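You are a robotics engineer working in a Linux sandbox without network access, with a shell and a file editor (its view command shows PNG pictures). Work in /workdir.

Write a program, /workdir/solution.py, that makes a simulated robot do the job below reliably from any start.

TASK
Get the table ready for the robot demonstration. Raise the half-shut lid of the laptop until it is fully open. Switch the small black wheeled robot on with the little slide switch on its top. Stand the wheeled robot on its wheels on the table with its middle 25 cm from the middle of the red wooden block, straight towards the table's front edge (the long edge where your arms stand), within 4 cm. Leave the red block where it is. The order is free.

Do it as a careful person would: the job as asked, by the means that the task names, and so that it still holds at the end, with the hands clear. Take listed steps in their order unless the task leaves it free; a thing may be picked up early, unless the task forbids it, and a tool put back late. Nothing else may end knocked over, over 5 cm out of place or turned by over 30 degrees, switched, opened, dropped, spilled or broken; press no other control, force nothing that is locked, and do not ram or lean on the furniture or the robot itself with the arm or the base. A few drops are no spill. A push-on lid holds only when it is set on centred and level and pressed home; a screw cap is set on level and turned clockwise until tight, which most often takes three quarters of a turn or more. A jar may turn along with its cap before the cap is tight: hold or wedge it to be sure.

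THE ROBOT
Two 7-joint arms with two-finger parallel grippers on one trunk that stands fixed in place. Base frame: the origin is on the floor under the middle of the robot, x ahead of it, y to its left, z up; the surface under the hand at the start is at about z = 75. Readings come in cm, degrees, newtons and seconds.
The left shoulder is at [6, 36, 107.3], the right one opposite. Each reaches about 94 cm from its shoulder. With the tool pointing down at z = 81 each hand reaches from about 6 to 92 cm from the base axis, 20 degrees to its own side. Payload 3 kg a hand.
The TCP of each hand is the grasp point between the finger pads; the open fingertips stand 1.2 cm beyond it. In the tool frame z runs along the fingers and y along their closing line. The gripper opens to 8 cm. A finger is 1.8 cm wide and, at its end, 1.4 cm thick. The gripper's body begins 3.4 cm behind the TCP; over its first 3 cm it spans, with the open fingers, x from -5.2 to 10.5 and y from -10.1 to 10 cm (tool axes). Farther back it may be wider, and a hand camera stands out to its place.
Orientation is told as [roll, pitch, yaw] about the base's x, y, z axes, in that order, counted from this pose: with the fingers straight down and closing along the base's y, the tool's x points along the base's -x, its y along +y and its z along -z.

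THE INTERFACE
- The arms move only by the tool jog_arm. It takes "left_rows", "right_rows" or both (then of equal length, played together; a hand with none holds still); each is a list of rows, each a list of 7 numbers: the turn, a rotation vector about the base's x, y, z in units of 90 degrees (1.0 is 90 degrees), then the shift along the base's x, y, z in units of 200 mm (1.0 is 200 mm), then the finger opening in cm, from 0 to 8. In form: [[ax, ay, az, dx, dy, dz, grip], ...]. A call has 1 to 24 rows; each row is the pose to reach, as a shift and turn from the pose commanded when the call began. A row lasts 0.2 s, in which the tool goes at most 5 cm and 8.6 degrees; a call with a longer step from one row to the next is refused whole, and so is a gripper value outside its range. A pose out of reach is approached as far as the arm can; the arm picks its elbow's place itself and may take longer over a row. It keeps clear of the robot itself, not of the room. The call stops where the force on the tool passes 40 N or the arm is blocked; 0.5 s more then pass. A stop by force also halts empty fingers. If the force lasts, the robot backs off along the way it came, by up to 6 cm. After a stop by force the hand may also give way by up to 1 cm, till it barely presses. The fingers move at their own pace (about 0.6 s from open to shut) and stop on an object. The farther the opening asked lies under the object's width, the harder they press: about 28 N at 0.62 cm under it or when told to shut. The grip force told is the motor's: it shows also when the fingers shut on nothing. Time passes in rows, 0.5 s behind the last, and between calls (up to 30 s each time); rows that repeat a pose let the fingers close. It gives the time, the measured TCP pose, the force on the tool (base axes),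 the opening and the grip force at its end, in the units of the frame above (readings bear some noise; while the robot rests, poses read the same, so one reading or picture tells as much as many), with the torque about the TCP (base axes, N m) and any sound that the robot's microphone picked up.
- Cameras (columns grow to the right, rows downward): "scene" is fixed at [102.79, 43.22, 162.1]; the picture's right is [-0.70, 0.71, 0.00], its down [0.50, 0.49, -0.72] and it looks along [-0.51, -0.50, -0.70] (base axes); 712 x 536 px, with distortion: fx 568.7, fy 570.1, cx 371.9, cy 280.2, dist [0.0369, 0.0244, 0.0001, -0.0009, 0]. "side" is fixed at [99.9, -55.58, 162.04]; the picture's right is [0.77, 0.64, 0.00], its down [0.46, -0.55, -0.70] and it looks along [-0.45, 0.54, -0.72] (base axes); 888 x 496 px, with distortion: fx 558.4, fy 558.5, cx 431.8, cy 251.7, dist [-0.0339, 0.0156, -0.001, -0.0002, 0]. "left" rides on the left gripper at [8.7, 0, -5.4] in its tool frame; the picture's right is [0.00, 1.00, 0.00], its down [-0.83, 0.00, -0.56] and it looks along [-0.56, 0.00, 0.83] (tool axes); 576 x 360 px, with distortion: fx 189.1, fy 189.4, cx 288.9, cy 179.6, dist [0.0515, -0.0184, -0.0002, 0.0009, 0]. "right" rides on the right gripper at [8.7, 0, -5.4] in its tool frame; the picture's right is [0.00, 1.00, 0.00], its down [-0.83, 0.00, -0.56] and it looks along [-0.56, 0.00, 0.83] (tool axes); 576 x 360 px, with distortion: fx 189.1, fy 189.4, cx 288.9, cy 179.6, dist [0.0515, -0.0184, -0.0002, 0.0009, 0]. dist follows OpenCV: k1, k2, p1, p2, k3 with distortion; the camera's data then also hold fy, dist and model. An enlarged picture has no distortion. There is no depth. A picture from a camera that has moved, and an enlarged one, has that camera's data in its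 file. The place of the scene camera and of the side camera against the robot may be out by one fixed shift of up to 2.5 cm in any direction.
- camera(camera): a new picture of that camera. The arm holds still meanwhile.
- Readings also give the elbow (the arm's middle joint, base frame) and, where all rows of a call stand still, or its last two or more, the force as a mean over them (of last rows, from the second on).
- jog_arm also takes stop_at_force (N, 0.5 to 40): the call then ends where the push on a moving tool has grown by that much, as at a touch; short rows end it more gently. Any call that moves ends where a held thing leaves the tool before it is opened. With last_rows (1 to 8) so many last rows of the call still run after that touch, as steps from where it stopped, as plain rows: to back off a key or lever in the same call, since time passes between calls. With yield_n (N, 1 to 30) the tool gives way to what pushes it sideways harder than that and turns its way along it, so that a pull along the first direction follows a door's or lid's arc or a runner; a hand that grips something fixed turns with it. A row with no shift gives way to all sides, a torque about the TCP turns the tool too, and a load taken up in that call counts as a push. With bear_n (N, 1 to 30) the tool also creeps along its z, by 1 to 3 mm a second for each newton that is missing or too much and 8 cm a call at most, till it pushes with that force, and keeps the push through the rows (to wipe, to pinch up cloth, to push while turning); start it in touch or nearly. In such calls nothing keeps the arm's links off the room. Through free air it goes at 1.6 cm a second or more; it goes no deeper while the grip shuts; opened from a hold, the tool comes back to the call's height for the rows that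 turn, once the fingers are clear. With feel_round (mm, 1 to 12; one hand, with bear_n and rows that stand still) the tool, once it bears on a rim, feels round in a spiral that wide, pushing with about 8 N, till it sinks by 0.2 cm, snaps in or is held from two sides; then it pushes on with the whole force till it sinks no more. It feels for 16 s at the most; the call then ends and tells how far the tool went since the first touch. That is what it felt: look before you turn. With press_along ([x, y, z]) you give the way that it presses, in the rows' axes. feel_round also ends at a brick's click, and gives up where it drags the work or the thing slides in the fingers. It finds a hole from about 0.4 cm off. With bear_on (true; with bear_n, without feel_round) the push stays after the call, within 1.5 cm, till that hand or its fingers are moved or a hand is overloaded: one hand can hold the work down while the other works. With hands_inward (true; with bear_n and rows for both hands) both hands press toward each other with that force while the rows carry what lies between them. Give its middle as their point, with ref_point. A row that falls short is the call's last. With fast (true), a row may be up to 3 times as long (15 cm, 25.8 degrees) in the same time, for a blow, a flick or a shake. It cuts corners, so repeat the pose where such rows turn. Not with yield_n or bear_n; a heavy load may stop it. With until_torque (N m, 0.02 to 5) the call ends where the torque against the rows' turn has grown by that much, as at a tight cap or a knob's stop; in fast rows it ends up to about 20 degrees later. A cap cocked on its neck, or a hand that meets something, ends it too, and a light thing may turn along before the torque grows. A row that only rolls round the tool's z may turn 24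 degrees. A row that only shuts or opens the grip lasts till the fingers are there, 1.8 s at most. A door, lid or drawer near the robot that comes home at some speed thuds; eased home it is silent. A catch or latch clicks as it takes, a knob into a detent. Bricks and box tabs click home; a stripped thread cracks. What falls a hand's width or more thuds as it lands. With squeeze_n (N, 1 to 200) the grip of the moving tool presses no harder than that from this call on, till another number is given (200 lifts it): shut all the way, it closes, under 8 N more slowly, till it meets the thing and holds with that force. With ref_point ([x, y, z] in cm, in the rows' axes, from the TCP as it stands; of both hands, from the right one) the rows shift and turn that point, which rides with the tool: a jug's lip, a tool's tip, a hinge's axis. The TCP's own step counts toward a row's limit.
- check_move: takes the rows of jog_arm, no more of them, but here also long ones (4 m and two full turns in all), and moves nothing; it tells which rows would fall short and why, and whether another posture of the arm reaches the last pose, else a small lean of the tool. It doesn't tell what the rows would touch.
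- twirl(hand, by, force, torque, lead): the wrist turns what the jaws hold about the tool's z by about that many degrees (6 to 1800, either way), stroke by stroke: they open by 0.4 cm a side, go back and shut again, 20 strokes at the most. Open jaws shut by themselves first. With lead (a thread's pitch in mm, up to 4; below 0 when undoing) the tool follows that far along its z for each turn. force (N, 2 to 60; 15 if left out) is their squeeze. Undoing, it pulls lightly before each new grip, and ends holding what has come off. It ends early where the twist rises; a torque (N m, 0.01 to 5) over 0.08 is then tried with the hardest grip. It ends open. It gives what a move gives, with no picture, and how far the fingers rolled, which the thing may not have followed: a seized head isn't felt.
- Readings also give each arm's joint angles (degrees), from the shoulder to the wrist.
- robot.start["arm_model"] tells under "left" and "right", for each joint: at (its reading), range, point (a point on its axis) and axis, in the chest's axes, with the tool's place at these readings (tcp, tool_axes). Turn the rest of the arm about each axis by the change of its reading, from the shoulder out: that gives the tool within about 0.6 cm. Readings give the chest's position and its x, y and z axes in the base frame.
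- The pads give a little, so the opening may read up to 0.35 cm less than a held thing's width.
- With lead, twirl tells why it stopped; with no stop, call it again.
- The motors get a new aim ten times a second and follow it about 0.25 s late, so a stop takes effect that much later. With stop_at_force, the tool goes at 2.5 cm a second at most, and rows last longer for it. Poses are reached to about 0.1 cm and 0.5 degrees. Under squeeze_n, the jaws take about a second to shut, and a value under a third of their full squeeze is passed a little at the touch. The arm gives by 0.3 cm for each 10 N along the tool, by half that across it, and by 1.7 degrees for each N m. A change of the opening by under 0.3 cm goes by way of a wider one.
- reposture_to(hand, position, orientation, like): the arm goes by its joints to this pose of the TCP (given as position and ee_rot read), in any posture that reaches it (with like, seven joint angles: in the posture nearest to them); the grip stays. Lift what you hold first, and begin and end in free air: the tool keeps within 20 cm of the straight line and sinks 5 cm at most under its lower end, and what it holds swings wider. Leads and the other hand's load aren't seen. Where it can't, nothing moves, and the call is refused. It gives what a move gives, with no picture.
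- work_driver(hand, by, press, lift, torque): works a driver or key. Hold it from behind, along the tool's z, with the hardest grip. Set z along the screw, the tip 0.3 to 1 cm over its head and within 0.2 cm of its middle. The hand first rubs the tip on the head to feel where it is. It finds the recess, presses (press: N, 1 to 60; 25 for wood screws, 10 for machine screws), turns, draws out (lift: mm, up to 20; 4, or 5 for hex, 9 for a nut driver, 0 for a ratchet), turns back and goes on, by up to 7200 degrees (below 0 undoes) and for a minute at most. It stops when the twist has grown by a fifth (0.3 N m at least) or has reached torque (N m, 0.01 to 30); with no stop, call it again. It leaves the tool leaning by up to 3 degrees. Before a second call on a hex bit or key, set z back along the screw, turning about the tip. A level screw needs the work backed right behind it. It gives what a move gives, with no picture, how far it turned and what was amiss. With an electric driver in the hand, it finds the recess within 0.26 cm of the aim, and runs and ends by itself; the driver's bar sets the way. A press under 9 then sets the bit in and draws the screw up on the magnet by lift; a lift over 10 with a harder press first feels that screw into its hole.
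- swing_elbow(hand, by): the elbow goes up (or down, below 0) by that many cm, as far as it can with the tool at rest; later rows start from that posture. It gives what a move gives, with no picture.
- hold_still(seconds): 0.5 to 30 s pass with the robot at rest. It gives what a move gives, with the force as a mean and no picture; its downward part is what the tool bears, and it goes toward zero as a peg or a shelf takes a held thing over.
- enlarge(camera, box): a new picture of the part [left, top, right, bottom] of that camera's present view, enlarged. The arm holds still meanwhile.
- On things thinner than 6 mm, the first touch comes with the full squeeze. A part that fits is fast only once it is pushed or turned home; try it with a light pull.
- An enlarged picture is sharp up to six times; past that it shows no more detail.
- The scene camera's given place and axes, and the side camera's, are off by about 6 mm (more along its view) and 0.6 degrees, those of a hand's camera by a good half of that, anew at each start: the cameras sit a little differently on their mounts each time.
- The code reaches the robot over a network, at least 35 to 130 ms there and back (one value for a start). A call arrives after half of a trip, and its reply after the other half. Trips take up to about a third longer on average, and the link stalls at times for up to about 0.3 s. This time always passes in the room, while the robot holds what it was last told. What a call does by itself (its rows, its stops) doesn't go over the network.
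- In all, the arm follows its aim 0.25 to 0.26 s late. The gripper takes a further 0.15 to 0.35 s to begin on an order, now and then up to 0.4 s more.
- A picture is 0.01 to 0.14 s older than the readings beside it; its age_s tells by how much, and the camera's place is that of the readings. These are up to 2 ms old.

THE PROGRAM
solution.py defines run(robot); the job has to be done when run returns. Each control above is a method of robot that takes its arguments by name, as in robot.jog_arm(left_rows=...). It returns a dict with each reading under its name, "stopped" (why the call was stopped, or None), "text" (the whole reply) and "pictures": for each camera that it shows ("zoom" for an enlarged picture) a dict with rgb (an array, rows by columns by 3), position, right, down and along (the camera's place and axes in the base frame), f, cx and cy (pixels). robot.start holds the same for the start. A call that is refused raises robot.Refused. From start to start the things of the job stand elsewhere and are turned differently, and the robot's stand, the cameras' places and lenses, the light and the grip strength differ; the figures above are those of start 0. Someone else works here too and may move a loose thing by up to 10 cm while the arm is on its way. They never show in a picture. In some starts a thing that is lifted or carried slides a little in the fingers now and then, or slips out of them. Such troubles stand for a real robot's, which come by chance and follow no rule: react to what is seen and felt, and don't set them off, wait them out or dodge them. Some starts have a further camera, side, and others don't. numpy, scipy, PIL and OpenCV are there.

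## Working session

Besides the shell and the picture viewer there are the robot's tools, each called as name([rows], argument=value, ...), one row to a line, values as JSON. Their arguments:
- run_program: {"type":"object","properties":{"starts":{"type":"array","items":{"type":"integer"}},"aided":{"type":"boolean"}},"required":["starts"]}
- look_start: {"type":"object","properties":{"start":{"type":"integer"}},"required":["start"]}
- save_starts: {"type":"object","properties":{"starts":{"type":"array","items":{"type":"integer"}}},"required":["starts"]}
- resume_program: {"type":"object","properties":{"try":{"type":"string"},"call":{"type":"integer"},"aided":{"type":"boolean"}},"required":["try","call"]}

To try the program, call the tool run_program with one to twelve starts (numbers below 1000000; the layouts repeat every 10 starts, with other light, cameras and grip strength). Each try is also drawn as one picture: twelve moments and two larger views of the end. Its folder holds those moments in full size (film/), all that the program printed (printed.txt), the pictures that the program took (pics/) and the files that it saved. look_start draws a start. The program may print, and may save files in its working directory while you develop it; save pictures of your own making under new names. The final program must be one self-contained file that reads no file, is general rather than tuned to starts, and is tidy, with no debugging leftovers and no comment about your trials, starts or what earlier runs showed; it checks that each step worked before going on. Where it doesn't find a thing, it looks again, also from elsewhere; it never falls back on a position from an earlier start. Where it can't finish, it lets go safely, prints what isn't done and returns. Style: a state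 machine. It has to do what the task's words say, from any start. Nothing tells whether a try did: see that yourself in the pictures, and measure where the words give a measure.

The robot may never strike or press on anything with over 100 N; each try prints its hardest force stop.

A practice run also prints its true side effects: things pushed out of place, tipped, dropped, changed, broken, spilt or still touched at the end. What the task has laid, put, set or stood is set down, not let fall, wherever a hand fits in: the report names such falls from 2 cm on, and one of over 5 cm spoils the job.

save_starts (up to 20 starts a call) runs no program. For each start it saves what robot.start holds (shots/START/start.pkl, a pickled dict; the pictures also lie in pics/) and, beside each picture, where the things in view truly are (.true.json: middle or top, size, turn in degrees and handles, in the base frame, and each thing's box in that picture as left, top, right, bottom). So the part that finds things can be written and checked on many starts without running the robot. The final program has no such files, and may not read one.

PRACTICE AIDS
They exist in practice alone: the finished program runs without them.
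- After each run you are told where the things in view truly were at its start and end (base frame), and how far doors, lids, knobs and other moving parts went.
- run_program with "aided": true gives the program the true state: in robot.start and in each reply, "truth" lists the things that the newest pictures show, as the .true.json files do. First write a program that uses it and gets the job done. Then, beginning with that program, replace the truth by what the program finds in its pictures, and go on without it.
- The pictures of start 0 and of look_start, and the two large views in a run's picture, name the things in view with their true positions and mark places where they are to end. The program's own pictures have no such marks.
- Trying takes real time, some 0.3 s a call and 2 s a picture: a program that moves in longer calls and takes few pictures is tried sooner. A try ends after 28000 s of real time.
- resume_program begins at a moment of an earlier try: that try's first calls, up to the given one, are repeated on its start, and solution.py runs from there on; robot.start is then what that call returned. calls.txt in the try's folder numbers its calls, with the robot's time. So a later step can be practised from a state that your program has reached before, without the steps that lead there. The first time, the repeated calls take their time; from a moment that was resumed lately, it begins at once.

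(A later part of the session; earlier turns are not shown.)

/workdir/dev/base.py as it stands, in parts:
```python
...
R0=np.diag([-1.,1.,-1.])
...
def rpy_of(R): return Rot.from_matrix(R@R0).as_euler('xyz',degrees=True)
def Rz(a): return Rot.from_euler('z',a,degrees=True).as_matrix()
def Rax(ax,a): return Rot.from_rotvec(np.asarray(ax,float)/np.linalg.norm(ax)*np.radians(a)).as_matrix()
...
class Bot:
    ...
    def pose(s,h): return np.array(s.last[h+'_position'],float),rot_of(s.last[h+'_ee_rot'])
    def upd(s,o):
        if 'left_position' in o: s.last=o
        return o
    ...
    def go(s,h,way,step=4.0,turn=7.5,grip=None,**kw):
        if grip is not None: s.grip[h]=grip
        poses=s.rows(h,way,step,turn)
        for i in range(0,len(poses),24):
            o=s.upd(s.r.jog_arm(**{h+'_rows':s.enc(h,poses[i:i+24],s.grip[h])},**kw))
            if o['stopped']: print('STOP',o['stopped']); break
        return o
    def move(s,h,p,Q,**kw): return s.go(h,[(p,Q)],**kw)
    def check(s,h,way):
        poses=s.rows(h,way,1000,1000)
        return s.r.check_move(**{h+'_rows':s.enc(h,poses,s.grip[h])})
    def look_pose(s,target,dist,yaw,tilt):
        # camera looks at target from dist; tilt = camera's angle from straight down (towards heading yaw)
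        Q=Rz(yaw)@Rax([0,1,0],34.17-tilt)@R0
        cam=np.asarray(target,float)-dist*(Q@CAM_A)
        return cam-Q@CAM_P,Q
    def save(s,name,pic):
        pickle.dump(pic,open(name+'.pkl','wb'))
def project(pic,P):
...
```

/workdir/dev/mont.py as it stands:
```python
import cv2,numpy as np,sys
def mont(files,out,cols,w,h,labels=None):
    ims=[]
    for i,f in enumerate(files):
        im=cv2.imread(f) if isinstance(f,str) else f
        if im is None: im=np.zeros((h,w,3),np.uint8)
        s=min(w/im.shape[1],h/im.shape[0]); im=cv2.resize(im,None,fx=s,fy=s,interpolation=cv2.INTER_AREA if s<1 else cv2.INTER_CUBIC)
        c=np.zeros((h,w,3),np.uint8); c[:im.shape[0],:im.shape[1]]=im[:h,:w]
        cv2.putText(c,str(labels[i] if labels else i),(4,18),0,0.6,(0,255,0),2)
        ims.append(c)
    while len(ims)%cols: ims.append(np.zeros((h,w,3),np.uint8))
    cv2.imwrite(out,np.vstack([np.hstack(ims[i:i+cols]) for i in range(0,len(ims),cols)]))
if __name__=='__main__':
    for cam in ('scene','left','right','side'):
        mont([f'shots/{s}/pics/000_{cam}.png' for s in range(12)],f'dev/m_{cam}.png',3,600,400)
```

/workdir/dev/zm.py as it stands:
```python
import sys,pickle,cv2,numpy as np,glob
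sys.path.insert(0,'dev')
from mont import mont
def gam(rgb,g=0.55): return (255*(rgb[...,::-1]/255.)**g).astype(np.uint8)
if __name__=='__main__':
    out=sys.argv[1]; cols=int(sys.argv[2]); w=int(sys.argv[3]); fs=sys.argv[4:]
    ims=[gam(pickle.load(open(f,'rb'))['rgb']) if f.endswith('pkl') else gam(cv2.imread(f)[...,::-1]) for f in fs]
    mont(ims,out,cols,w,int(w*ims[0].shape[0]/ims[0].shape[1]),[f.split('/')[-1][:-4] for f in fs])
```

```bash
cd /workdir; cat >> dev/base.py <<'E'
def settle(b,h,p,Q,tol=0.05,n=5):
    for i in range(n):
        p0,Q0=b.pose(h)
        if np.linalg.norm(p0-p)<tol and np.degrees(Rot.from_matrix(Q@Q0.T).magnitude())<0.35: break
        b.move(h,p,Q)
    return i
O=np.array([54,-9.7,0.]); RW=Rz(40)
W=lambda u,v,z:O+RW@np.array([u,v,z]); L=lambda p:(RW.T@(np.array(p)-O)).round(2)
def rep(n,o,h='right'): print(n,'t',o['clock'],L(o[h+'_position']),o[h+'_ee_rot'],'F',(RW.T@o[h+'_contact_force']).round(1),'gap',o[h+'_finger_gap'],o[h+'_gripper_force'],(o['stopped'] or '')[:70],[l for l in o['text'].split('\n') if 'sound' in l or 'heard' in l or 'click' in l])
def tr(o):
    for t in o.get('truth',[]):
        if t['name'] in('wheeled robot','robot power switch','laptop lid'): print('    ',t['name'],t['centre'],t.get('yaw'),t.get('tilt'),t.get('now'))
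def shot(b,h,name,C,half):
    pic=b.r.camera(camera=h)['pictures'][h]
    uv=project(pic,C)[0]; z=(C-pic['position'])@pic['along']; w=pic['f']*half/z
    o=b.r.enlarge(camera=h,box=[int(max(0,uv[0]-w*1.6)),int(max(0,uv[1]-w)),int(min(575,uv[0]+w*1.6)),int(min(359,uv[1]+w))])
    b.save(name,o['pictures']['zoom']); return o
E
cat > dev/e4.py <<'E'
def run(robot):
    b=Bot(robot); h='right'
    th,ps,ph=20,8,5
    Ql=Rz(ps)@Rax([0,1,0],ph)@Rax([1,0,0],th)@Rz(90)@R0   # in robot frame
    Q=RW@Ql; print(Ql, rpy_of(Q))
    gap=6.2
    corner=np.array([-0.9,gap/2,1.2])
    p=W(-0.85,-1.7,84.6)-Q@corner
    print('B corner',L(p+Q@np.array([-0.9,-gap/2,1.2])))
    ax=Q[:,2]
    rep('pre',b.move(h,p-ax*8,Q,grip=gap))
    b.move(h,p-ax*2,Q); print(settle(b,h,p-ax*2,Q)); rep('near',b.last)
    tr(shot(b,h,'a0',W(2,-2,85.5),4))
    rep('down',b.move(h,p,Q,step=0.15,stop_at_force=2.5)); print(L(p))
    print(settle(b,h,p,Q)); rep('at',b.last)
    tr(shot(b,h,'a1',W(2,-2,85.5),4))
    for i in range(5):
        p=p+RW@[0.25,0,0]
        rep('push',b.move(h,p,Q,step=0.1)); tr(robot.camera(camera=h))
    tr(shot(b,h,'a2',W(2,-2,85.5),4))
    b.move(h,p-ax*6,Q)
    tr(shot(b,h,'a3',W(2,0,83),7))
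E
cat dev/base.py dev/e4.py > solution.py
```

```text
(no output)
```

run_program(starts=[0], aided=true)

```text
start 0: the program ran to its end; ended at 22 s after 30 calls; force stops 0; side effects: none; picture: runs/005_start0/film.png
truly, at the start (base frame, cm): laptop lid middle [85.7, -15.3, 83.4], turned to 35.0 degrees (shut 0.0, open 105.0); wheeled robot middle [54.0, -9.7, 81.4], turned -140.0 degrees; table middle [69.5, 40.0, 37.5], turned -90.0 degrees; obstacle block middle [58.8, 18.3, 79.5], turned 0.0 degrees; right robot wheel middle [58.8, -12.5, 77.9], turned to -0.0 degrees (shut 0.0, open 360.0); left robot wheel middle [52.1, -4.4, 77.9], turned to -0.0 degrees (shut 0.0, open 360.0); right arrow key middle [75.7, -23.5, 76.2], slid to -0.0 (shut 0.0, open 0.2)
truly, at the end (base frame, cm): laptop lid middle [85.7, -15.3, 83.4], turned to 35.0 degrees (shut 0.0, open 105.0); robot power switch middle [55.7, -10.6, 84.6], slid to 0.01 (shut 0.0, open 0.7); wheeled robot middle [54.6, -9.1, 81.4], turned -142.0 degrees; table middle [69.5, 40.0, 37.5], turned -90.0 degrees; right robot wheel middle [59.4, -12.1, 77.9], turned to 14.6 degrees (shut 0.0, open 360.0); left robot wheel middle [52.8, -3.7, 77.9], turned to 19.8 degrees (shut 0.0, open 360.0); trackpad middle [79.4, -9.6, 76.2], slid to -0.0 (shut 0.0, open 0.1); right arrow key middle [75.7, -23.5, 76.2], slid to -0.0 (shut 0.0, open 0.2); down arrow key middle [77.0, -22.1, 76.2], slid to -0.0 (shut 0.0, open 0.2); up arrow key middle [78.3, -20.7, 76.2], slid to -0.0 (shut 0.0, open 0.2); left arrow key middle [79.5, -19.3, 76.2], slid to -0.0 (shut 0.0, open 0.2); menu key middle [80.8, -17.9, 76.2], slid to -0.0 (shut 0.0, open 0.2); second shift key middle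 [77.9, -23.9, 76.2], slid to -0.0 (shut 0.0, open 0.2); slash key middle [80.0, -21.6, 76.2], slid to -0.0 (shut 0.0, open 0.2); full stop key middle [81.3, -20.2, 76.2], slid to -0.0 (shut 0.0, open 0.2); comma key middle [82.5, -18.8, 76.2], slid to -0.0 (shut 0.0, open 0.2)
truly, parts that move: laptop lid turns from 0 (shut) to 105 (open) degrees: 35 at the start, 35 to 35 on the way, 35 at the end; right robot wheel turns from 0 (shut) to 360 (open) degrees: -0 at the start, -0.1 to 14.6 on the way, 14.6 at the end; left robot wheel turns from 0 (shut) to 360 (open) degrees: -0 at the start, -0 to 19.8 on the way, 19.8 at the end; right arrow key slides from 0 (shut) to 2 (open) mm: -0 at the start, -0 to -0 on the way, -0 at the end; trackpad slides from 0 (shut) to 1 (open) mm: -0 at the start, -0 to -0 on the way, -0 at the end; down arrow key slides from 0 (shut) to 2 (open) mm: -0 at the start, -0 to -0 on the way, -0 at the end; up arrow key slides from 0 (shut) to 2 (open) mm: -0 at the start, -0 to -0 on the way, -0 at the end; left arrow key slides from 0 (shut) to 2 (open) mm: -0 at the start, -0 to -0 on the way, -0 at the end
[[ 0.1  -0.99 -0.13]
 [-0.93 -0.14  0.33]
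 [-0.34  0.09 -0.94]] [  5.32 -19.92 136.18]
B corner [ 5.27 -0.84 84.06]
pre t 4.4 [ 3.74 -5.03 92.62] [5.1, -19.8, 136.4] F [ 0.1 -0.6 -0.7] gap 6.17 0.1  []
4
near t 9.1 [ 2.63 -3.2  87.08] [5.1, -20.1, 136.2] F [-0.1  1.1  0.3] gap 6.17 0.0  []
     laptop lid [85.7, -15.3, 83.4] None None 35.0
     robot power switch [55.1, -11.2, 84.6] None None 0.0
     wheeled robot [54.0, -9.7, 81.4] -140.0 0 None
down t 12.5 [ 2.44 -2.53 85.23] [5.1, -20.1, 136.2] F [-0.1  0.1  0.4] gap 6.22 0.3  []
[ 2.45 -2.5  85.15]
3
at t 14.8 [ 2.45 -2.49 85.17] [5.2, -20.1, 136.2] F [ 0.6 -0.9  0.2] gap 6.2 0.2  []
     laptop lid [85.7, -15.3, 83.4] None None 35.0
     robot power switch [55.1, -11.2, 84.6] None None 0.0
     wheeled robot [54.0, -9.6, 81.4] -141.0 0 None
push t 16.0 [ 2.73 -2.38 85.2 ] [5.2, -19.6, 136.2] F [0.7 0.5 0.3] gap 6.2 0.0  []
     laptop lid [85.7, -15.3, 83.4] None None 35.0
     robot power switch [55.1, -11.1, 84.6] None None 0.0
     wheeled robot [54.1, -9.5, 81.4] -142.0 0 None
push t 17.2 [ 2.97 -2.59 85.02] [5.8, -20.1, 136.0] F [-1.1  0.5  1.2] gap 6.2 0.5  []
     laptop lid [85.7, -15.3, 83.4] None None 35.0
     robot power switch [55.2, -11.0, 84.6] None None 0.02
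     wheeled robot [54.1, -9.5, 81.4] -142.0 0 None
push t 18.4 [ 3.19 -2.5  85.24] [5.2, -20.1, 136.2] F [-0.3 -0.5 -0.4] gap 6.22 0.0  []
     laptop lid [85.7, -15.3, 83.4] None None 35.0
     robot power switch [55.3, -10.9, 84.6] None None 0.02
     wheeled robot [54.2, -9.4, 81.4] -142.0 1 None
push t 19.6 [ 3.41 -2.48 85.06] [5.3, -19.6, 136.2] F [-0.9 -0.6  1.3] gap 6.2 0.1  []
     laptop lid [85.7, -15.3, 83.4] None None 35.0
     robot power switch [55.5, -10.7, 84.6] None None 0.01
     wheeled robot [54.5, -9.2, 81.4] -142.0 0 None
push t 21.0 [ 3.76 -2.47 85.13] [5.3, -20.1, 136.2] F [-0.2 -0.2  0.8] gap 6.21 0.7  []
     laptop lid [85.7, -15.3, 83.4] None None 35.0
     robot power switch [55.8, -10.5, 84.6] None None 0.02
     wheeled robot [54.7, -9.0, 81.4] -142.0 1 None
     laptop lid [85.7, -15.3, 83.4] None None 35.0
     robot power switch [55.8, -10.5, 84.6] None None 0.02
     wheeled robot [54.7, -9.0, 81.4] -142.0 1 None
     laptop lid [85.7, -15.3, 83.4] None None 35.0
     robot power switch [55.7, -10.6, 84.6] None None 0.01
     wheeled robot [54.6, -9.1, 81.4] -142.0 0 None
```

```bash
cd /workdir; python3 dev/zm.py dev/a.png 2 700 runs/005_start0/a?.pkl
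```

```text
(no output)
```

View /workdir/dev/a.png

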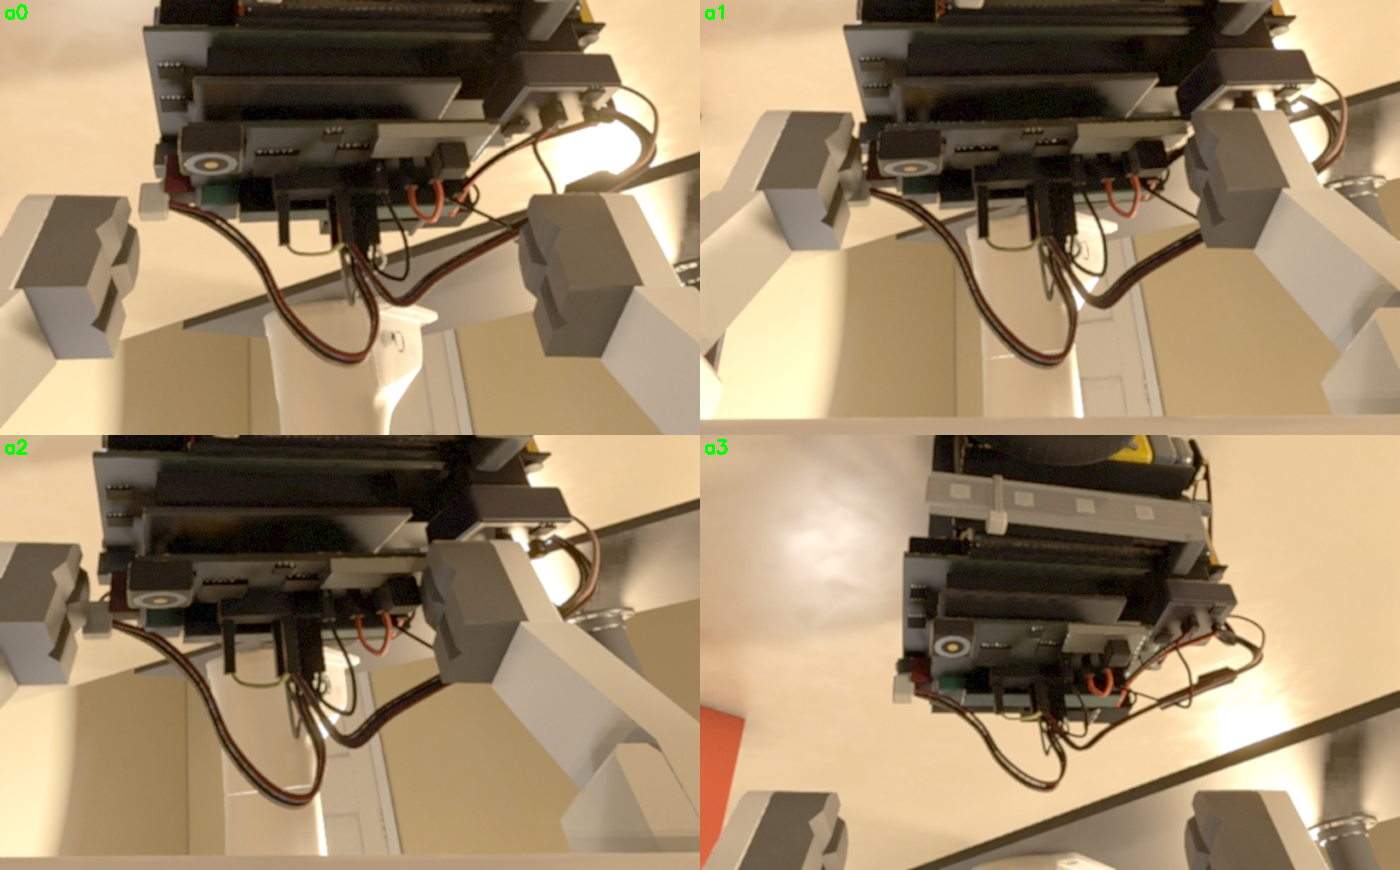

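```bash
cd /workdir; cat > dev/e5.py <<'E'
def run(robot):
    b=Bot(robot); h='right'
    th,ps,ph=20,8,5
    Ql=Rz(ps)@Rax([0,1,0],ph)@Rax([1,0,0],th)@Rz(90)@R0   # in robot frame
    Q=RW@Ql
    gap=6.1
    corner=np.array([-0.9,gap/2,1.2])
    p=W(-0.75,-1.8,84.65)-Q@corner
    ax=Q[:,2]
    rep('pre',b.move(h,p-ax*8,Q,grip=gap))
    b.move(h,p-ax*2,Q); print(settle(b,h,p-ax*2,Q,0.1,2)); rep('near',b.last)
    rep('down',b.move(h,p,Q,step=0.15,stop_at_force=2.5)); print(L(p))
    tr(shot(b,h,'a1',W(2,-2,85.5),4))
    for sq in (3,6,10):
        o=b.upd(robot.jog_arm(right_rows=[[0,0,0,0,0,0,3.6]]*6,squeeze_n=sq)); rep(f'pinch {sq}',o)
        tr(shot(b,h,f'a2_{sq}',W(2,-2,85.5),4))
    print(o['text'])
    o=b.upd(robot.jog_arm(right_rows=[[0,0,0,0,0,0,5.6]]*3)); rep('open',o)
    b.move(h,p-ax*6,Q,grip=5.6)
    tr(shot(b,h,'a3',W(2,0,83),7))
    p,Q=b.look_pose(W(0,0,83),22,40,0); b.move(h,p,Q,grip=8)
    tr(shot(b,h,'a4',W(0,0,83),7))
E
cat dev/base.py dev/e5.py > solution.py
```

```text
(no output)
```

run_program(starts=[0], aided=true)

```text
start 0: the program ran to its end; ended at 24 s after 23 calls; force stops 0; side effects: none; picture: runs/006_start0/film.png
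truly, at the start (base frame, cm): laptop lid middle [85.7, -15.3, 83.4], turned to 35.0 degrees (shut 0.0, open 105.0); wheeled robot middle [54.0, -9.7, 81.4], turned -140.0 degrees; table middle [69.5, 40.0, 37.5], turned -90.0 degrees; obstacle block middle [58.8, 18.3, 79.5], turned 0.0 degrees; right robot wheel middle [58.8, -12.5, 77.9], turned to -0.0 degrees (shut 0.0, open 360.0); left robot wheel middle [52.1, -4.4, 77.9], turned to -0.0 degrees (shut 0.0, open 360.0); right arrow key middle [75.7, -23.5, 76.2], slid to -0.0 (shut 0.0, open 0.2)
truly, at the end (base frame, cm): laptop lid middle [85.7, -15.3, 83.4], turned to 35.0 degrees (shut 0.0, open 105.0); robot power switch middle [55.2, -11.0, 84.6], slid to 0.7 (shut 0.0, open 0.7); wheeled robot middle [53.7, -9.9, 81.4], turned -142.0 degrees; table middle [69.5, 40.0, 37.5], turned -90.0 degrees; left robot wheel middle [51.9, -4.5, 77.9], turned to -2.3 degrees (shut 0.0, open 360.0); right robot wheel middle [58.4, -12.9, 77.9], turned to -4.3 degrees (shut 0.0, open 360.0); trackpad middle [79.4, -9.6, 76.2], slid to -0.0 (shut 0.0, open 0.1); obstacle block middle [58.8, 18.3, 79.5], turned 0.0 degrees; right arrow key middle [75.7, -23.5, 76.2], slid to -0.0 (shut 0.0, open 0.2); down arrow key middle [77.0, -22.1, 76.2], slid to -0.0 (shut 0.0, open 0.2); up arrow key middle [78.3, -20.7, 76.2], slid to -0.0 (shut 0.0, open 0.2); left arrow key middle [79.5, -19.3, 76.2], slid to -0.0 (shut 0.0, open 0.2); menu key middle [80.8, -17.9, 76.2], slid to -0.0 (shut 0.0, open 0.2); second shift key middle [77.9, -23.9, 76.2], slid to -0.0 (shut 0.0, open 0.2); slash key middle [80.0, -21.6, 76.2], slid to -0.0 (shut 0.0, open 0.2); full stop key middle [81.3, -20.2, 76.2], slid to -0.0 (shut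 0.0, open 0.2)
truly, parts that move: laptop lid turns from 0 (shut) to 105 (open) degrees: 35 at the start, 35 to 35 on the way, 35 at the end; right robot wheel turns from 0 (shut) to 360 (open) degrees: -0 at the start, -4.3 to -0 on the way, -4.3 at the end; left robot wheel turns from 0 (shut) to 360 (open) degrees: -0 at the start, -2.4 to -0 on the way, -2.3 at the end; right arrow key slides from 0 (shut) to 2 (open) mm: -0 at the start, -0 to -0 on the way, -0 at the end; trackpad slides from 0 (shut) to 1 (open) mm: -0 at the start, -0 to -0 on the way, -0 at the end; down arrow key slides from 0 (shut) to 2 (open) mm: -0 at the start, -0 to -0 on the way, -0 at the end; up arrow key slides from 0 (shut) to 2 (open) mm: -0 at the start, -0 to -0 on the way, -0 at the end; left arrow key slides from 0 (shut) to 2 (open) mm: -0 at the start, -0 to -0 on the way, -0 at the end
pre t 4.4 [ 3.82 -5.17 92.75] [5.2, -19.9, 136.3] F [-0.2 -0.4 -0.7] gap 6.07 0.1  []
1
near t 7.0 [ 2.63 -3.25 87.  ] [5.3, -20.0, 136.1] F [ 0.3 -0.5  0.1] gap 6.07 0.0  []
down t 10.1 [ 2.4  -2.71 85.43] [5.3, -20.0, 136.1] F [-0.1  0.2 -0.7] gap 6.07 0.0  []
[ 2.5  -2.61 85.2 ]
     laptop lid [85.7, -15.3, 83.4] None None 35.0
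     robot power switch [55.1, -11.2, 84.6] None None 0.0
     wheeled robot [54.0, -9.7, 81.4] -140.0 0 None
pinch 3 t 13.3 [ 2.38 -2.74 85.45] [5.3, -19.6, 136.5] F [-1.2  0.2  0.3] gap 4.74 2.7  ['heard: click']
     laptop lid [85.7, -15.3, 83.4] None None 35.0
     robot power switch [55.2, -11.0, 84.6] None None 0.7
     wheeled robot [53.7, -9.9, 81.4] -142.0 0 None
pinch 6 t 15.2 [ 2.38 -2.74 85.45] [5.3, -19.6, 136.5] F [ 1.1  0.  -0.6] gap 4.7 5.6  []
     laptop lid [85.7, -15.3, 83.4] None None 35.0
     robot power switch [55.2, -11.0, 84.6] None None 0.7
     wheeled robot [53.7, -9.9, 81.4] -142.0 0 None
pinch 10 t 17.0 [ 2.38 -2.73 85.45] [5.3, -19.6, 136.5] F [0.8 0.2 0.8] gap 4.69 10.0  []
     laptop lid [85.7, -15.3, 83.4] None None 35.0
     robot power switch [55.2, -11.0, 84.6] None None 0.7
     wheeled robot [53.7, -9.9, 81.4] -142.0 0 None
clock: 17.0
left_position: [58.68, 15.68, 117.17]
left_ee_rot: [0.0, 0.0, 0.0]
left_contact_force: [0.5, 0.4, -0.4]
left_mean force: [0.05, 0.03, 0.2]
left_torque: [0.0, 0.03, -0.01]
left_finger_gap: 8.03
left_gripper_force: 0.1
left_joint angles: [16.5, 0.3, 4.6, 103.3, 0.0, 76.4, 21.1]
left_elbow: [14.1, 33.12, 138.86]
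right_position: [57.58, -10.26, 85.45]
right_ee_rot: [5.3, -19.6, 136.5]
right_contact_force: [0.5, 0.7, 0.8]
right_mean force: [0.38, 0.16, 0.02]
right_torque: [0.0, 0.0, 0.0]
right_finger_gap: 4.69
right_gripper_force: 10.0
right_joint angles: [10.8, 29.4, 12.6, 110.9, 11.6, 53.9, -122.8]
right_elbow: [27.79, -30.03, 130.87]
right joints allow a turn about the tool's z of: [260.0, -130.0]
chest position: [-0.0, -0.0, 107.31]
chest axes: [[1.0, 0.0, 0.0], [0.0, 1.0, 0.0], [0.0, 0.0, 1.0]]
open t 18.5 [ 2.38 -2.73 85.45] [5.3, -19.6, 136.5] F [ 0.8 -0.3  0.3] gap 5.57 0.1  []
     laptop lid [85.7, -15.3, 83.4] None None 35.0
     robot power switch [55.2, -11.0, 84.6] None None 0.7
     wheeled robot [53.7, -9.9, 81.4] -142.0 0 None
     laptop lid [85.7, -15.3, 83.4] None None 35.0
     robot power switch [55.2, -11.0, 84.6] None None 0.7
     wheeled robot [53.7, -9.9, 81.4] -142.0 0 None
```

```bash
cd /workdir; python3 dev/zm.py dev/a.png 2 700 runs/006_start0/a{1,2_3,3,4}.pkl
```

```text
(no output)
```

View /workdir/dev/a.png

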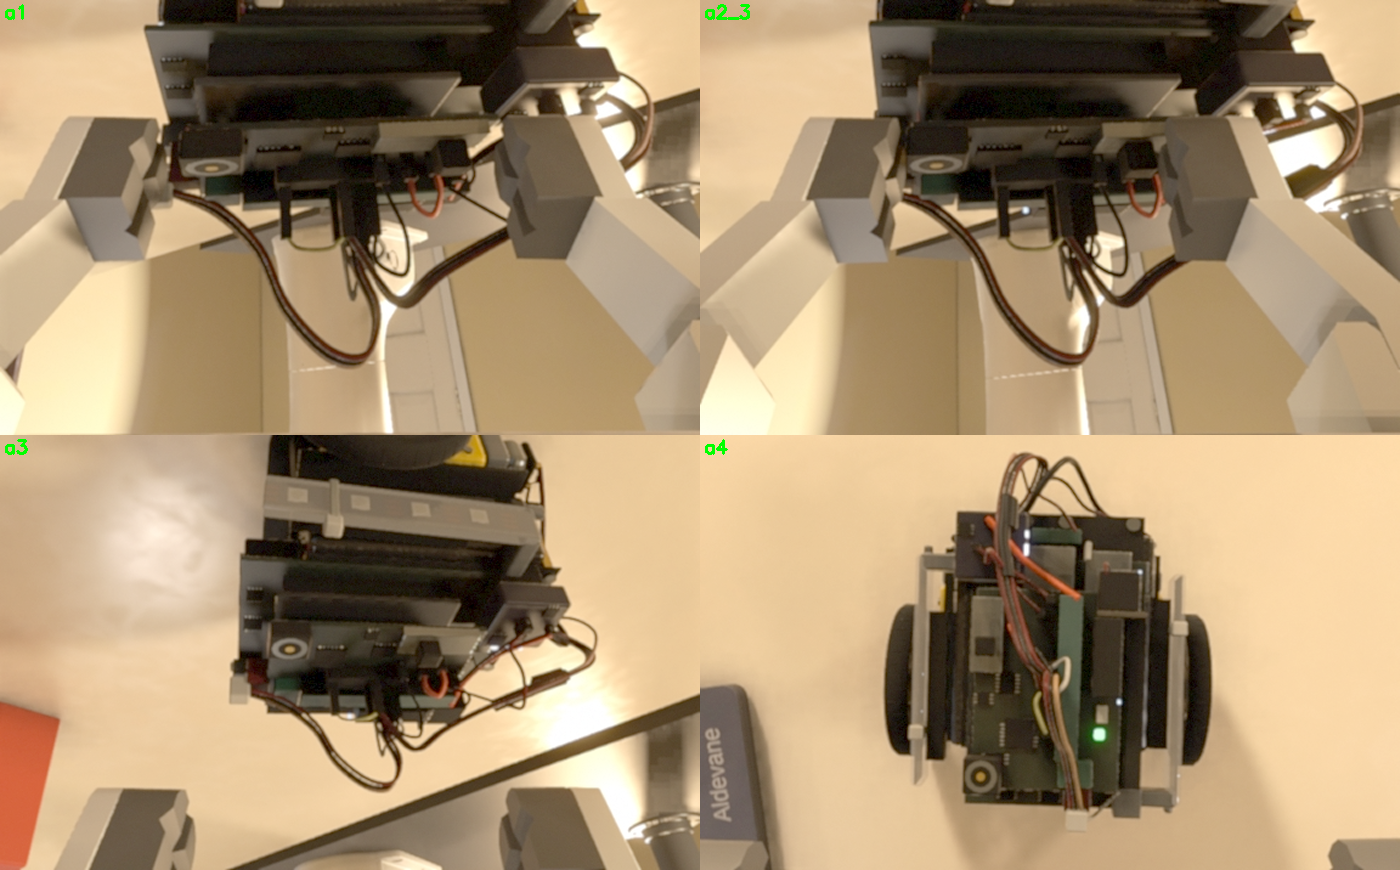

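```bash
cd /workdir; cat > dev/e6.py <<'E'
def run(robot):
    b=Bot(robot); h='right'
    def pic(n,h):
        o=robot.camera(camera=h); b.save(n,o['pictures'][h]); return o
    def zoom(n,h,box):
        o=robot.enlarge(camera=h,box=box); b.save(n,o['pictures']['zoom']); return o
    C=np.array([80,-15,80.])
    for i,(yaw,tilt,d) in enumerate([(0,15,55),(0,45,45),(48,60,42),(48,35,42),(-42,50,45)]):
        p,Q=b.look_pose(C,d,yaw,tilt); print(p,b.check(h,[(p,Q)])['text'])
        if i==4: b.move('left',[40,45,120],R0)
        o=b.move(h,p,Q); pic(f'l{i}',h); zoom(f'lz{i}',h,[144,90,432,270])
    b.move(h,[45,-45,115],R0)
    h='left'
    Ql=Rax([0,1,0],-18)@Rz(180)@R0; Q=RW@Ql; print(rpy_of(Q))
    p=W(0.6,0.3,83.0)-Q[:,2]*1.2
    b.go(h,[([50,10,115],Rz(-70)@R0),(p-Q[:,2]*14,Q)],grip=6.8)
    o=b.move(h,p-Q[:,2]*5,Q); rep('pre',o,h); settle(b,h,p-Q[:,2]*5,Q,0.1,2)
    o=b.move(h,p,Q,step=0.25,stop_at_force=3); rep('down',o,h); print(L(p))
    tr(shot(b,h,'g0',W(0,0,83),6))
    o=b.upd(robot.jog_arm(left_rows=[[0,0,0,0,0,0,0]]*6,squeeze_n=25)); rep('shut',o,h); b.grip[h]=0
    tr(shot(b,h,'g1',W(0,0,83),6))
    p0,Q0=b.pose(h)
    o=b.move(h,p0+[0,0,1.2],Q0,step=0.3); rep('lift',o,h)
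    o=b.upd(robot.hold_still(seconds=1)); print(o['text'])
    tr(shot(b,h,'g2',W(0,0,84),6)); pic('s0','side')
    d=np.array([33.8-54,18.3+9.7,0])
    o=b.move(h,p0+d+[0,0,1.2],Q0,step=1.5); rep('carry',o,h)
    tr(pic('g3',h))
    o=b.move(h,p0+d+[0,0,-0.1],Q0,step=0.15); rep('set',o,h)
    o=b.move(h,p0+d+[0,0,-0.1],Q0,grip=6.8); rep('open',o,h)
    o=b.move(h,p0+d-Q0[:,2]*12,Q0); rep('up',o,h)
    tr(pic('g4',h))
E
cat dev/base.py dev/e6.py > solution.py
```

```text
(no output)
```

run_program(starts=[0], aided=true)

```text
start 0: the program ran to its end; ended at 46 s after 43 calls; force stops 2, the hardest at 43 N; side effects: none; picture: runs/007_start0/film.png
truly, at the start (base frame, cm): laptop lid middle [85.7, -15.3, 83.4], turned to 35.0 degrees (shut 0.0, open 105.0); wheeled robot middle [54.0, -9.7, 81.4], turned -140.0 degrees; table middle [69.5, 40.0, 37.5], turned -90.0 degrees; obstacle block middle [58.8, 18.3, 79.5], turned 0.0 degrees; right robot wheel middle [58.8, -12.5, 77.9], turned to -0.0 degrees (shut 0.0, open 360.0); left robot wheel middle [52.1, -4.4, 77.9], turned to -0.0 degrees (shut 0.0, open 360.0); right arrow key middle [75.7, -23.5, 76.2], slid to -0.0 (shut 0.0, open 0.2)
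truly, at the end (base frame, cm): laptop lid middle [85.7, -15.3, 83.4], turned to 35.0 degrees (shut 0.0, open 105.0); robot power switch middle [34.4, 17.6, 84.6], slid to 0.0 (shut 0.0, open 0.7); wheeled robot middle [35.1, 19.3, 81.4], turned 161.0 degrees; table middle [69.5, 40.0, 37.5], turned -90.0 degrees; right robot wheel middle [35.1, 13.6, 77.9], turned to -26.6 degrees (shut 0.0, open 360.0); left robot wheel middle [38.6, 23.6, 77.9], turned to -191.5 degrees (shut 0.0, open 360.0); obstacle block middle [58.8, 18.3, 79.5], turned 0.0 degrees
truly, parts that move: laptop lid turns from 0 (shut) to 105 (open) degrees: 35 at the start, 35 to 35 on the way, 35 at the end; right robot wheel turns from 0 (shut) to 360 (open) degrees: -0 at the start, -47.8 to -0 on the way, -26.6 at the end; left robot wheel turns from 0 (shut) to 360 (open) degrees: -0 at the start, -197.2 to 0.7 on the way, -191.5 at the end; right arrow key slides from 0 (shut) to 2 (open) mm: -0 at the start, -0 to -0 on the way, -0 at the end; down arrow key slides from 0 (shut) to 2 (open) mm: -0 at the start, -0 to -0 on the way, -0 at the end; up arrow key slides from 0 (shut) to 2 (open) mm: -0 at the start, -0 to -0 on the way, -0 at the end; second shift key slides from 0 (shut) to 2 (open) mm: -0 at the start, -0 to -0 on the way, -0 at the end; left arrow key slides from 0 (shut) to 2 (open) mm: -0 at the start, -0 to -0 on the way, -0 at the end
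.1, -11.2, 84.6] None None 0.0
     wheeled robot [54.0, -9.7, 81.4] -140.0 0 None
shut t 33.1 [ 0.27  0.34 84.21] [0.1, 18.2, -140.2] F [ 0.   0.5 -0.1] gap 5.68 25.1  []
     laptop lid [85.7, -15.3, 83.4] None None 35.0
     robot power switch [55.0, -11.1, 84.6] None None 0.0
     wheeled robot [53.9, -9.6, 81.4] -140.0 0 None
lift t 34.8 [ 0.18  0.37 85.27] [0.1, 18.2, -140.1] F [-0.1  0.8 -4.3] gap 5.68 25.5  []
clock: 36.3
left_position: [53.91, -9.31, 85.27]
left_ee_rot: [0.2, 18.2, -140.1]
left_contact_force: [-0.1, 0.0, -3.6]
left_mean force: [-0.03, 0.17, -4.43]
left_torque: [0.02, 0.01, -0.01]
left_finger_gap: 5.68
left_gripper_force: 25.0
left_joint angles: [40.9, 35.5, 6.3, 101.7, -31.2, 45.8, -71.5]
left_elbow: [24.28, 19.02, 128.08]
right_position: [44.83, -45.12, 115.14]
right_ee_rot: [0.1, -0.1, 0.4]
right_contact_force: [0.4, -0.5, -0.1]
right_mean force: [-0.09, -0.02, 0.22]
right_torque: [0.03, -0.02, 0.01]
right_finger_gap: 8.0
right_gripper_force: 0.0
right_joint angles: [21.9, -33.7, -28.8, 135.1, -15.9, 75.7, 0.9]
right_elbow: [-3.23, -44.03, 137.71]
chest position: [0.01, -0.0, 107.31]
chest axes: [[1.0, 0.0, -0.0001], [0.0, 1.0, 0.0], [0.0001, 0.0, 1.0]]
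     laptop lid [85.7, -15.3, 83.4] None None 35.0
     robot power switch [55.0, -11.2, 85.7] None None -0.0
     wheeled robot [53.9, -9.6, 82.4] -140.0 0 None
carry t 41.8 [ 2.7  34.42 85.72] [0.9, 17.9, -139.9] F [-5.3 -4.1  6.9] gap 2.28 24.4  []
     laptop lid [85.7, -15.3, 83.4] None None 35.0
     robot power switch [34.1, 17.5, 84.6] None None -0.0
     wheeled robot [34.8, 19.2, 81.4] 162.0 0 None
STOP stopped in row 10 (left hand): the force on the tool passed its limit at 43 N (the readings are from after the stop); the commanded pose is now the measured one
set t 44.3 [ 2.71 34.44 85.84] [1.0, 18.1, -140.0] F [1.7 0.5 5.6] gap 2.1 19.1 stopped in row 10 (left hand): the force on the tool passed its limit  []
STOP stopped in row 1 (left hand): the force on the tool passed its limit at 42 N (the readings are from after the stop); the commanded pose is now the measured one
open t 45.2 [ 2.78 34.46 85.73] [1.2, 18.1, -140.0] F [ 2.7 -0.2  0.2] gap 3.83 4.0 stopped in row 1 (left hand): the force on the tool passed its limit a []
up t 46.4 [-0.85 34.63 95.64] [0.0, 18.4, -140.2] F [ 0.5  0.3 -0.1] gap 6.81 0.1  []
     laptop lid [85.7, -15.3, 83.4] None None 35.0
     robot power switch [34.4, 17.6, 84.6] None None 0.0
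     wheeled robot [35.1, 19.3, 81.4] 161.0 0 None
```

```bash
cd /workdir; head -22 runs/007_start0/printed.txt | cut -c1-250; tail -22 runs/007_start0/calls.txt; python3 dev/zm.py dev/a.png 2 700 runs/007_start0/g?.pkl runs/007_start0/s0.pkl;  python3 dev/zm.py dev/b.png 2 800 runs/007_start0/l?.pkl runs/007_start0/lz0.pkl
```

```text
[ 72.21 -15.   125.17] right hand would fall short: row 1 (row 1: the arm is stretched; short by 5.8 cm and 4.0 degrees; no clear posture reaches the last pose from here)
[ 57.74 -15.   108.15] every row is in reach
[ 62.48 -34.46  99.93] every row is in reach
[ 69.75 -26.38 109.13] every row is in reach
[ 61.7    1.48 106.1 ] right hand would fall short: row 1 (row 1: the arm would meet the other arm; short by 4.4 cm and 13.0 degrees; no clear posture reaches the last pose from here; it does with the tool turned by [15.0, 1.0, 3.0] degrees about the
[   0.   18. -140.]
pre t 24.5 [-1.52  0.22 88.91] [0.3, 17.8, -140.1] F [-0.1 -0.2 -0.4] gap 6.78 0.2  []
down t 30.7 [ 0.27  0.4  84.18] [0.2, 18.3, -140.1] F [-1.   0.5  0.3] gap 6.78 0.0  []
[ 0.23  0.3  84.14]
     laptop lid [85.7, -15.3, 83.4] None None 35.0
     robot power switch [55.1, -11.2, 84.6] None None 0.0
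     wheeled robot [54.0, -9.7, 81.4] -140.0 0 None
shut t 33.1 [ 0.27  0.34 84.21] [0.1, 18.2, -140.2] F [ 0.   0.5 -0.1] gap 5.68 25.1  []
     laptop lid [85.7, -15.3, 83.4] None None 35.0
     robot power switch [55.0, -11.1, 84.6] None None 0.0
     wheeled robot [53.9, -9.6, 81.4] -140.0 0 None
lift t 34.8 [ 0.18  0.37 85.27] [0.1, 18.2, -140.1] F [-0.1  0.8 -4.3] gap 5.68 25.5  []
clock: 36.3
left_position: [53.91, -9.31, 85.27]
left_ee_rot: [0.2, 18.2, -140.1]
left_contact_force: [-0.1, 0.0, -3.6]
left_mean force: [-0.03, 0.17, -4.43]
22 17.2 s jog_arm
23 22.6 s jog_arm
24 24.5 s jog_arm
25 25.2 s jog_arm
26 26.0 s jog_arm
27 30.7 s jog_arm
28 30.8 s camera
29 30.8 s enlarge
30 33.1 s jog_arm
31 33.2 s camera
32 33.2 s enlarge
33 34.8 s jog_arm
34 36.3 s hold_still
35 36.4 s camera
36 36.4 s enlarge
37 36.5 s camera
38 41.8 s jog_arm
39 41.9 s camera
40 44.3 s jog_arm
41 45.2 s jog_arm
42 46.4 s jog_arm
43 46.4 s camera
```

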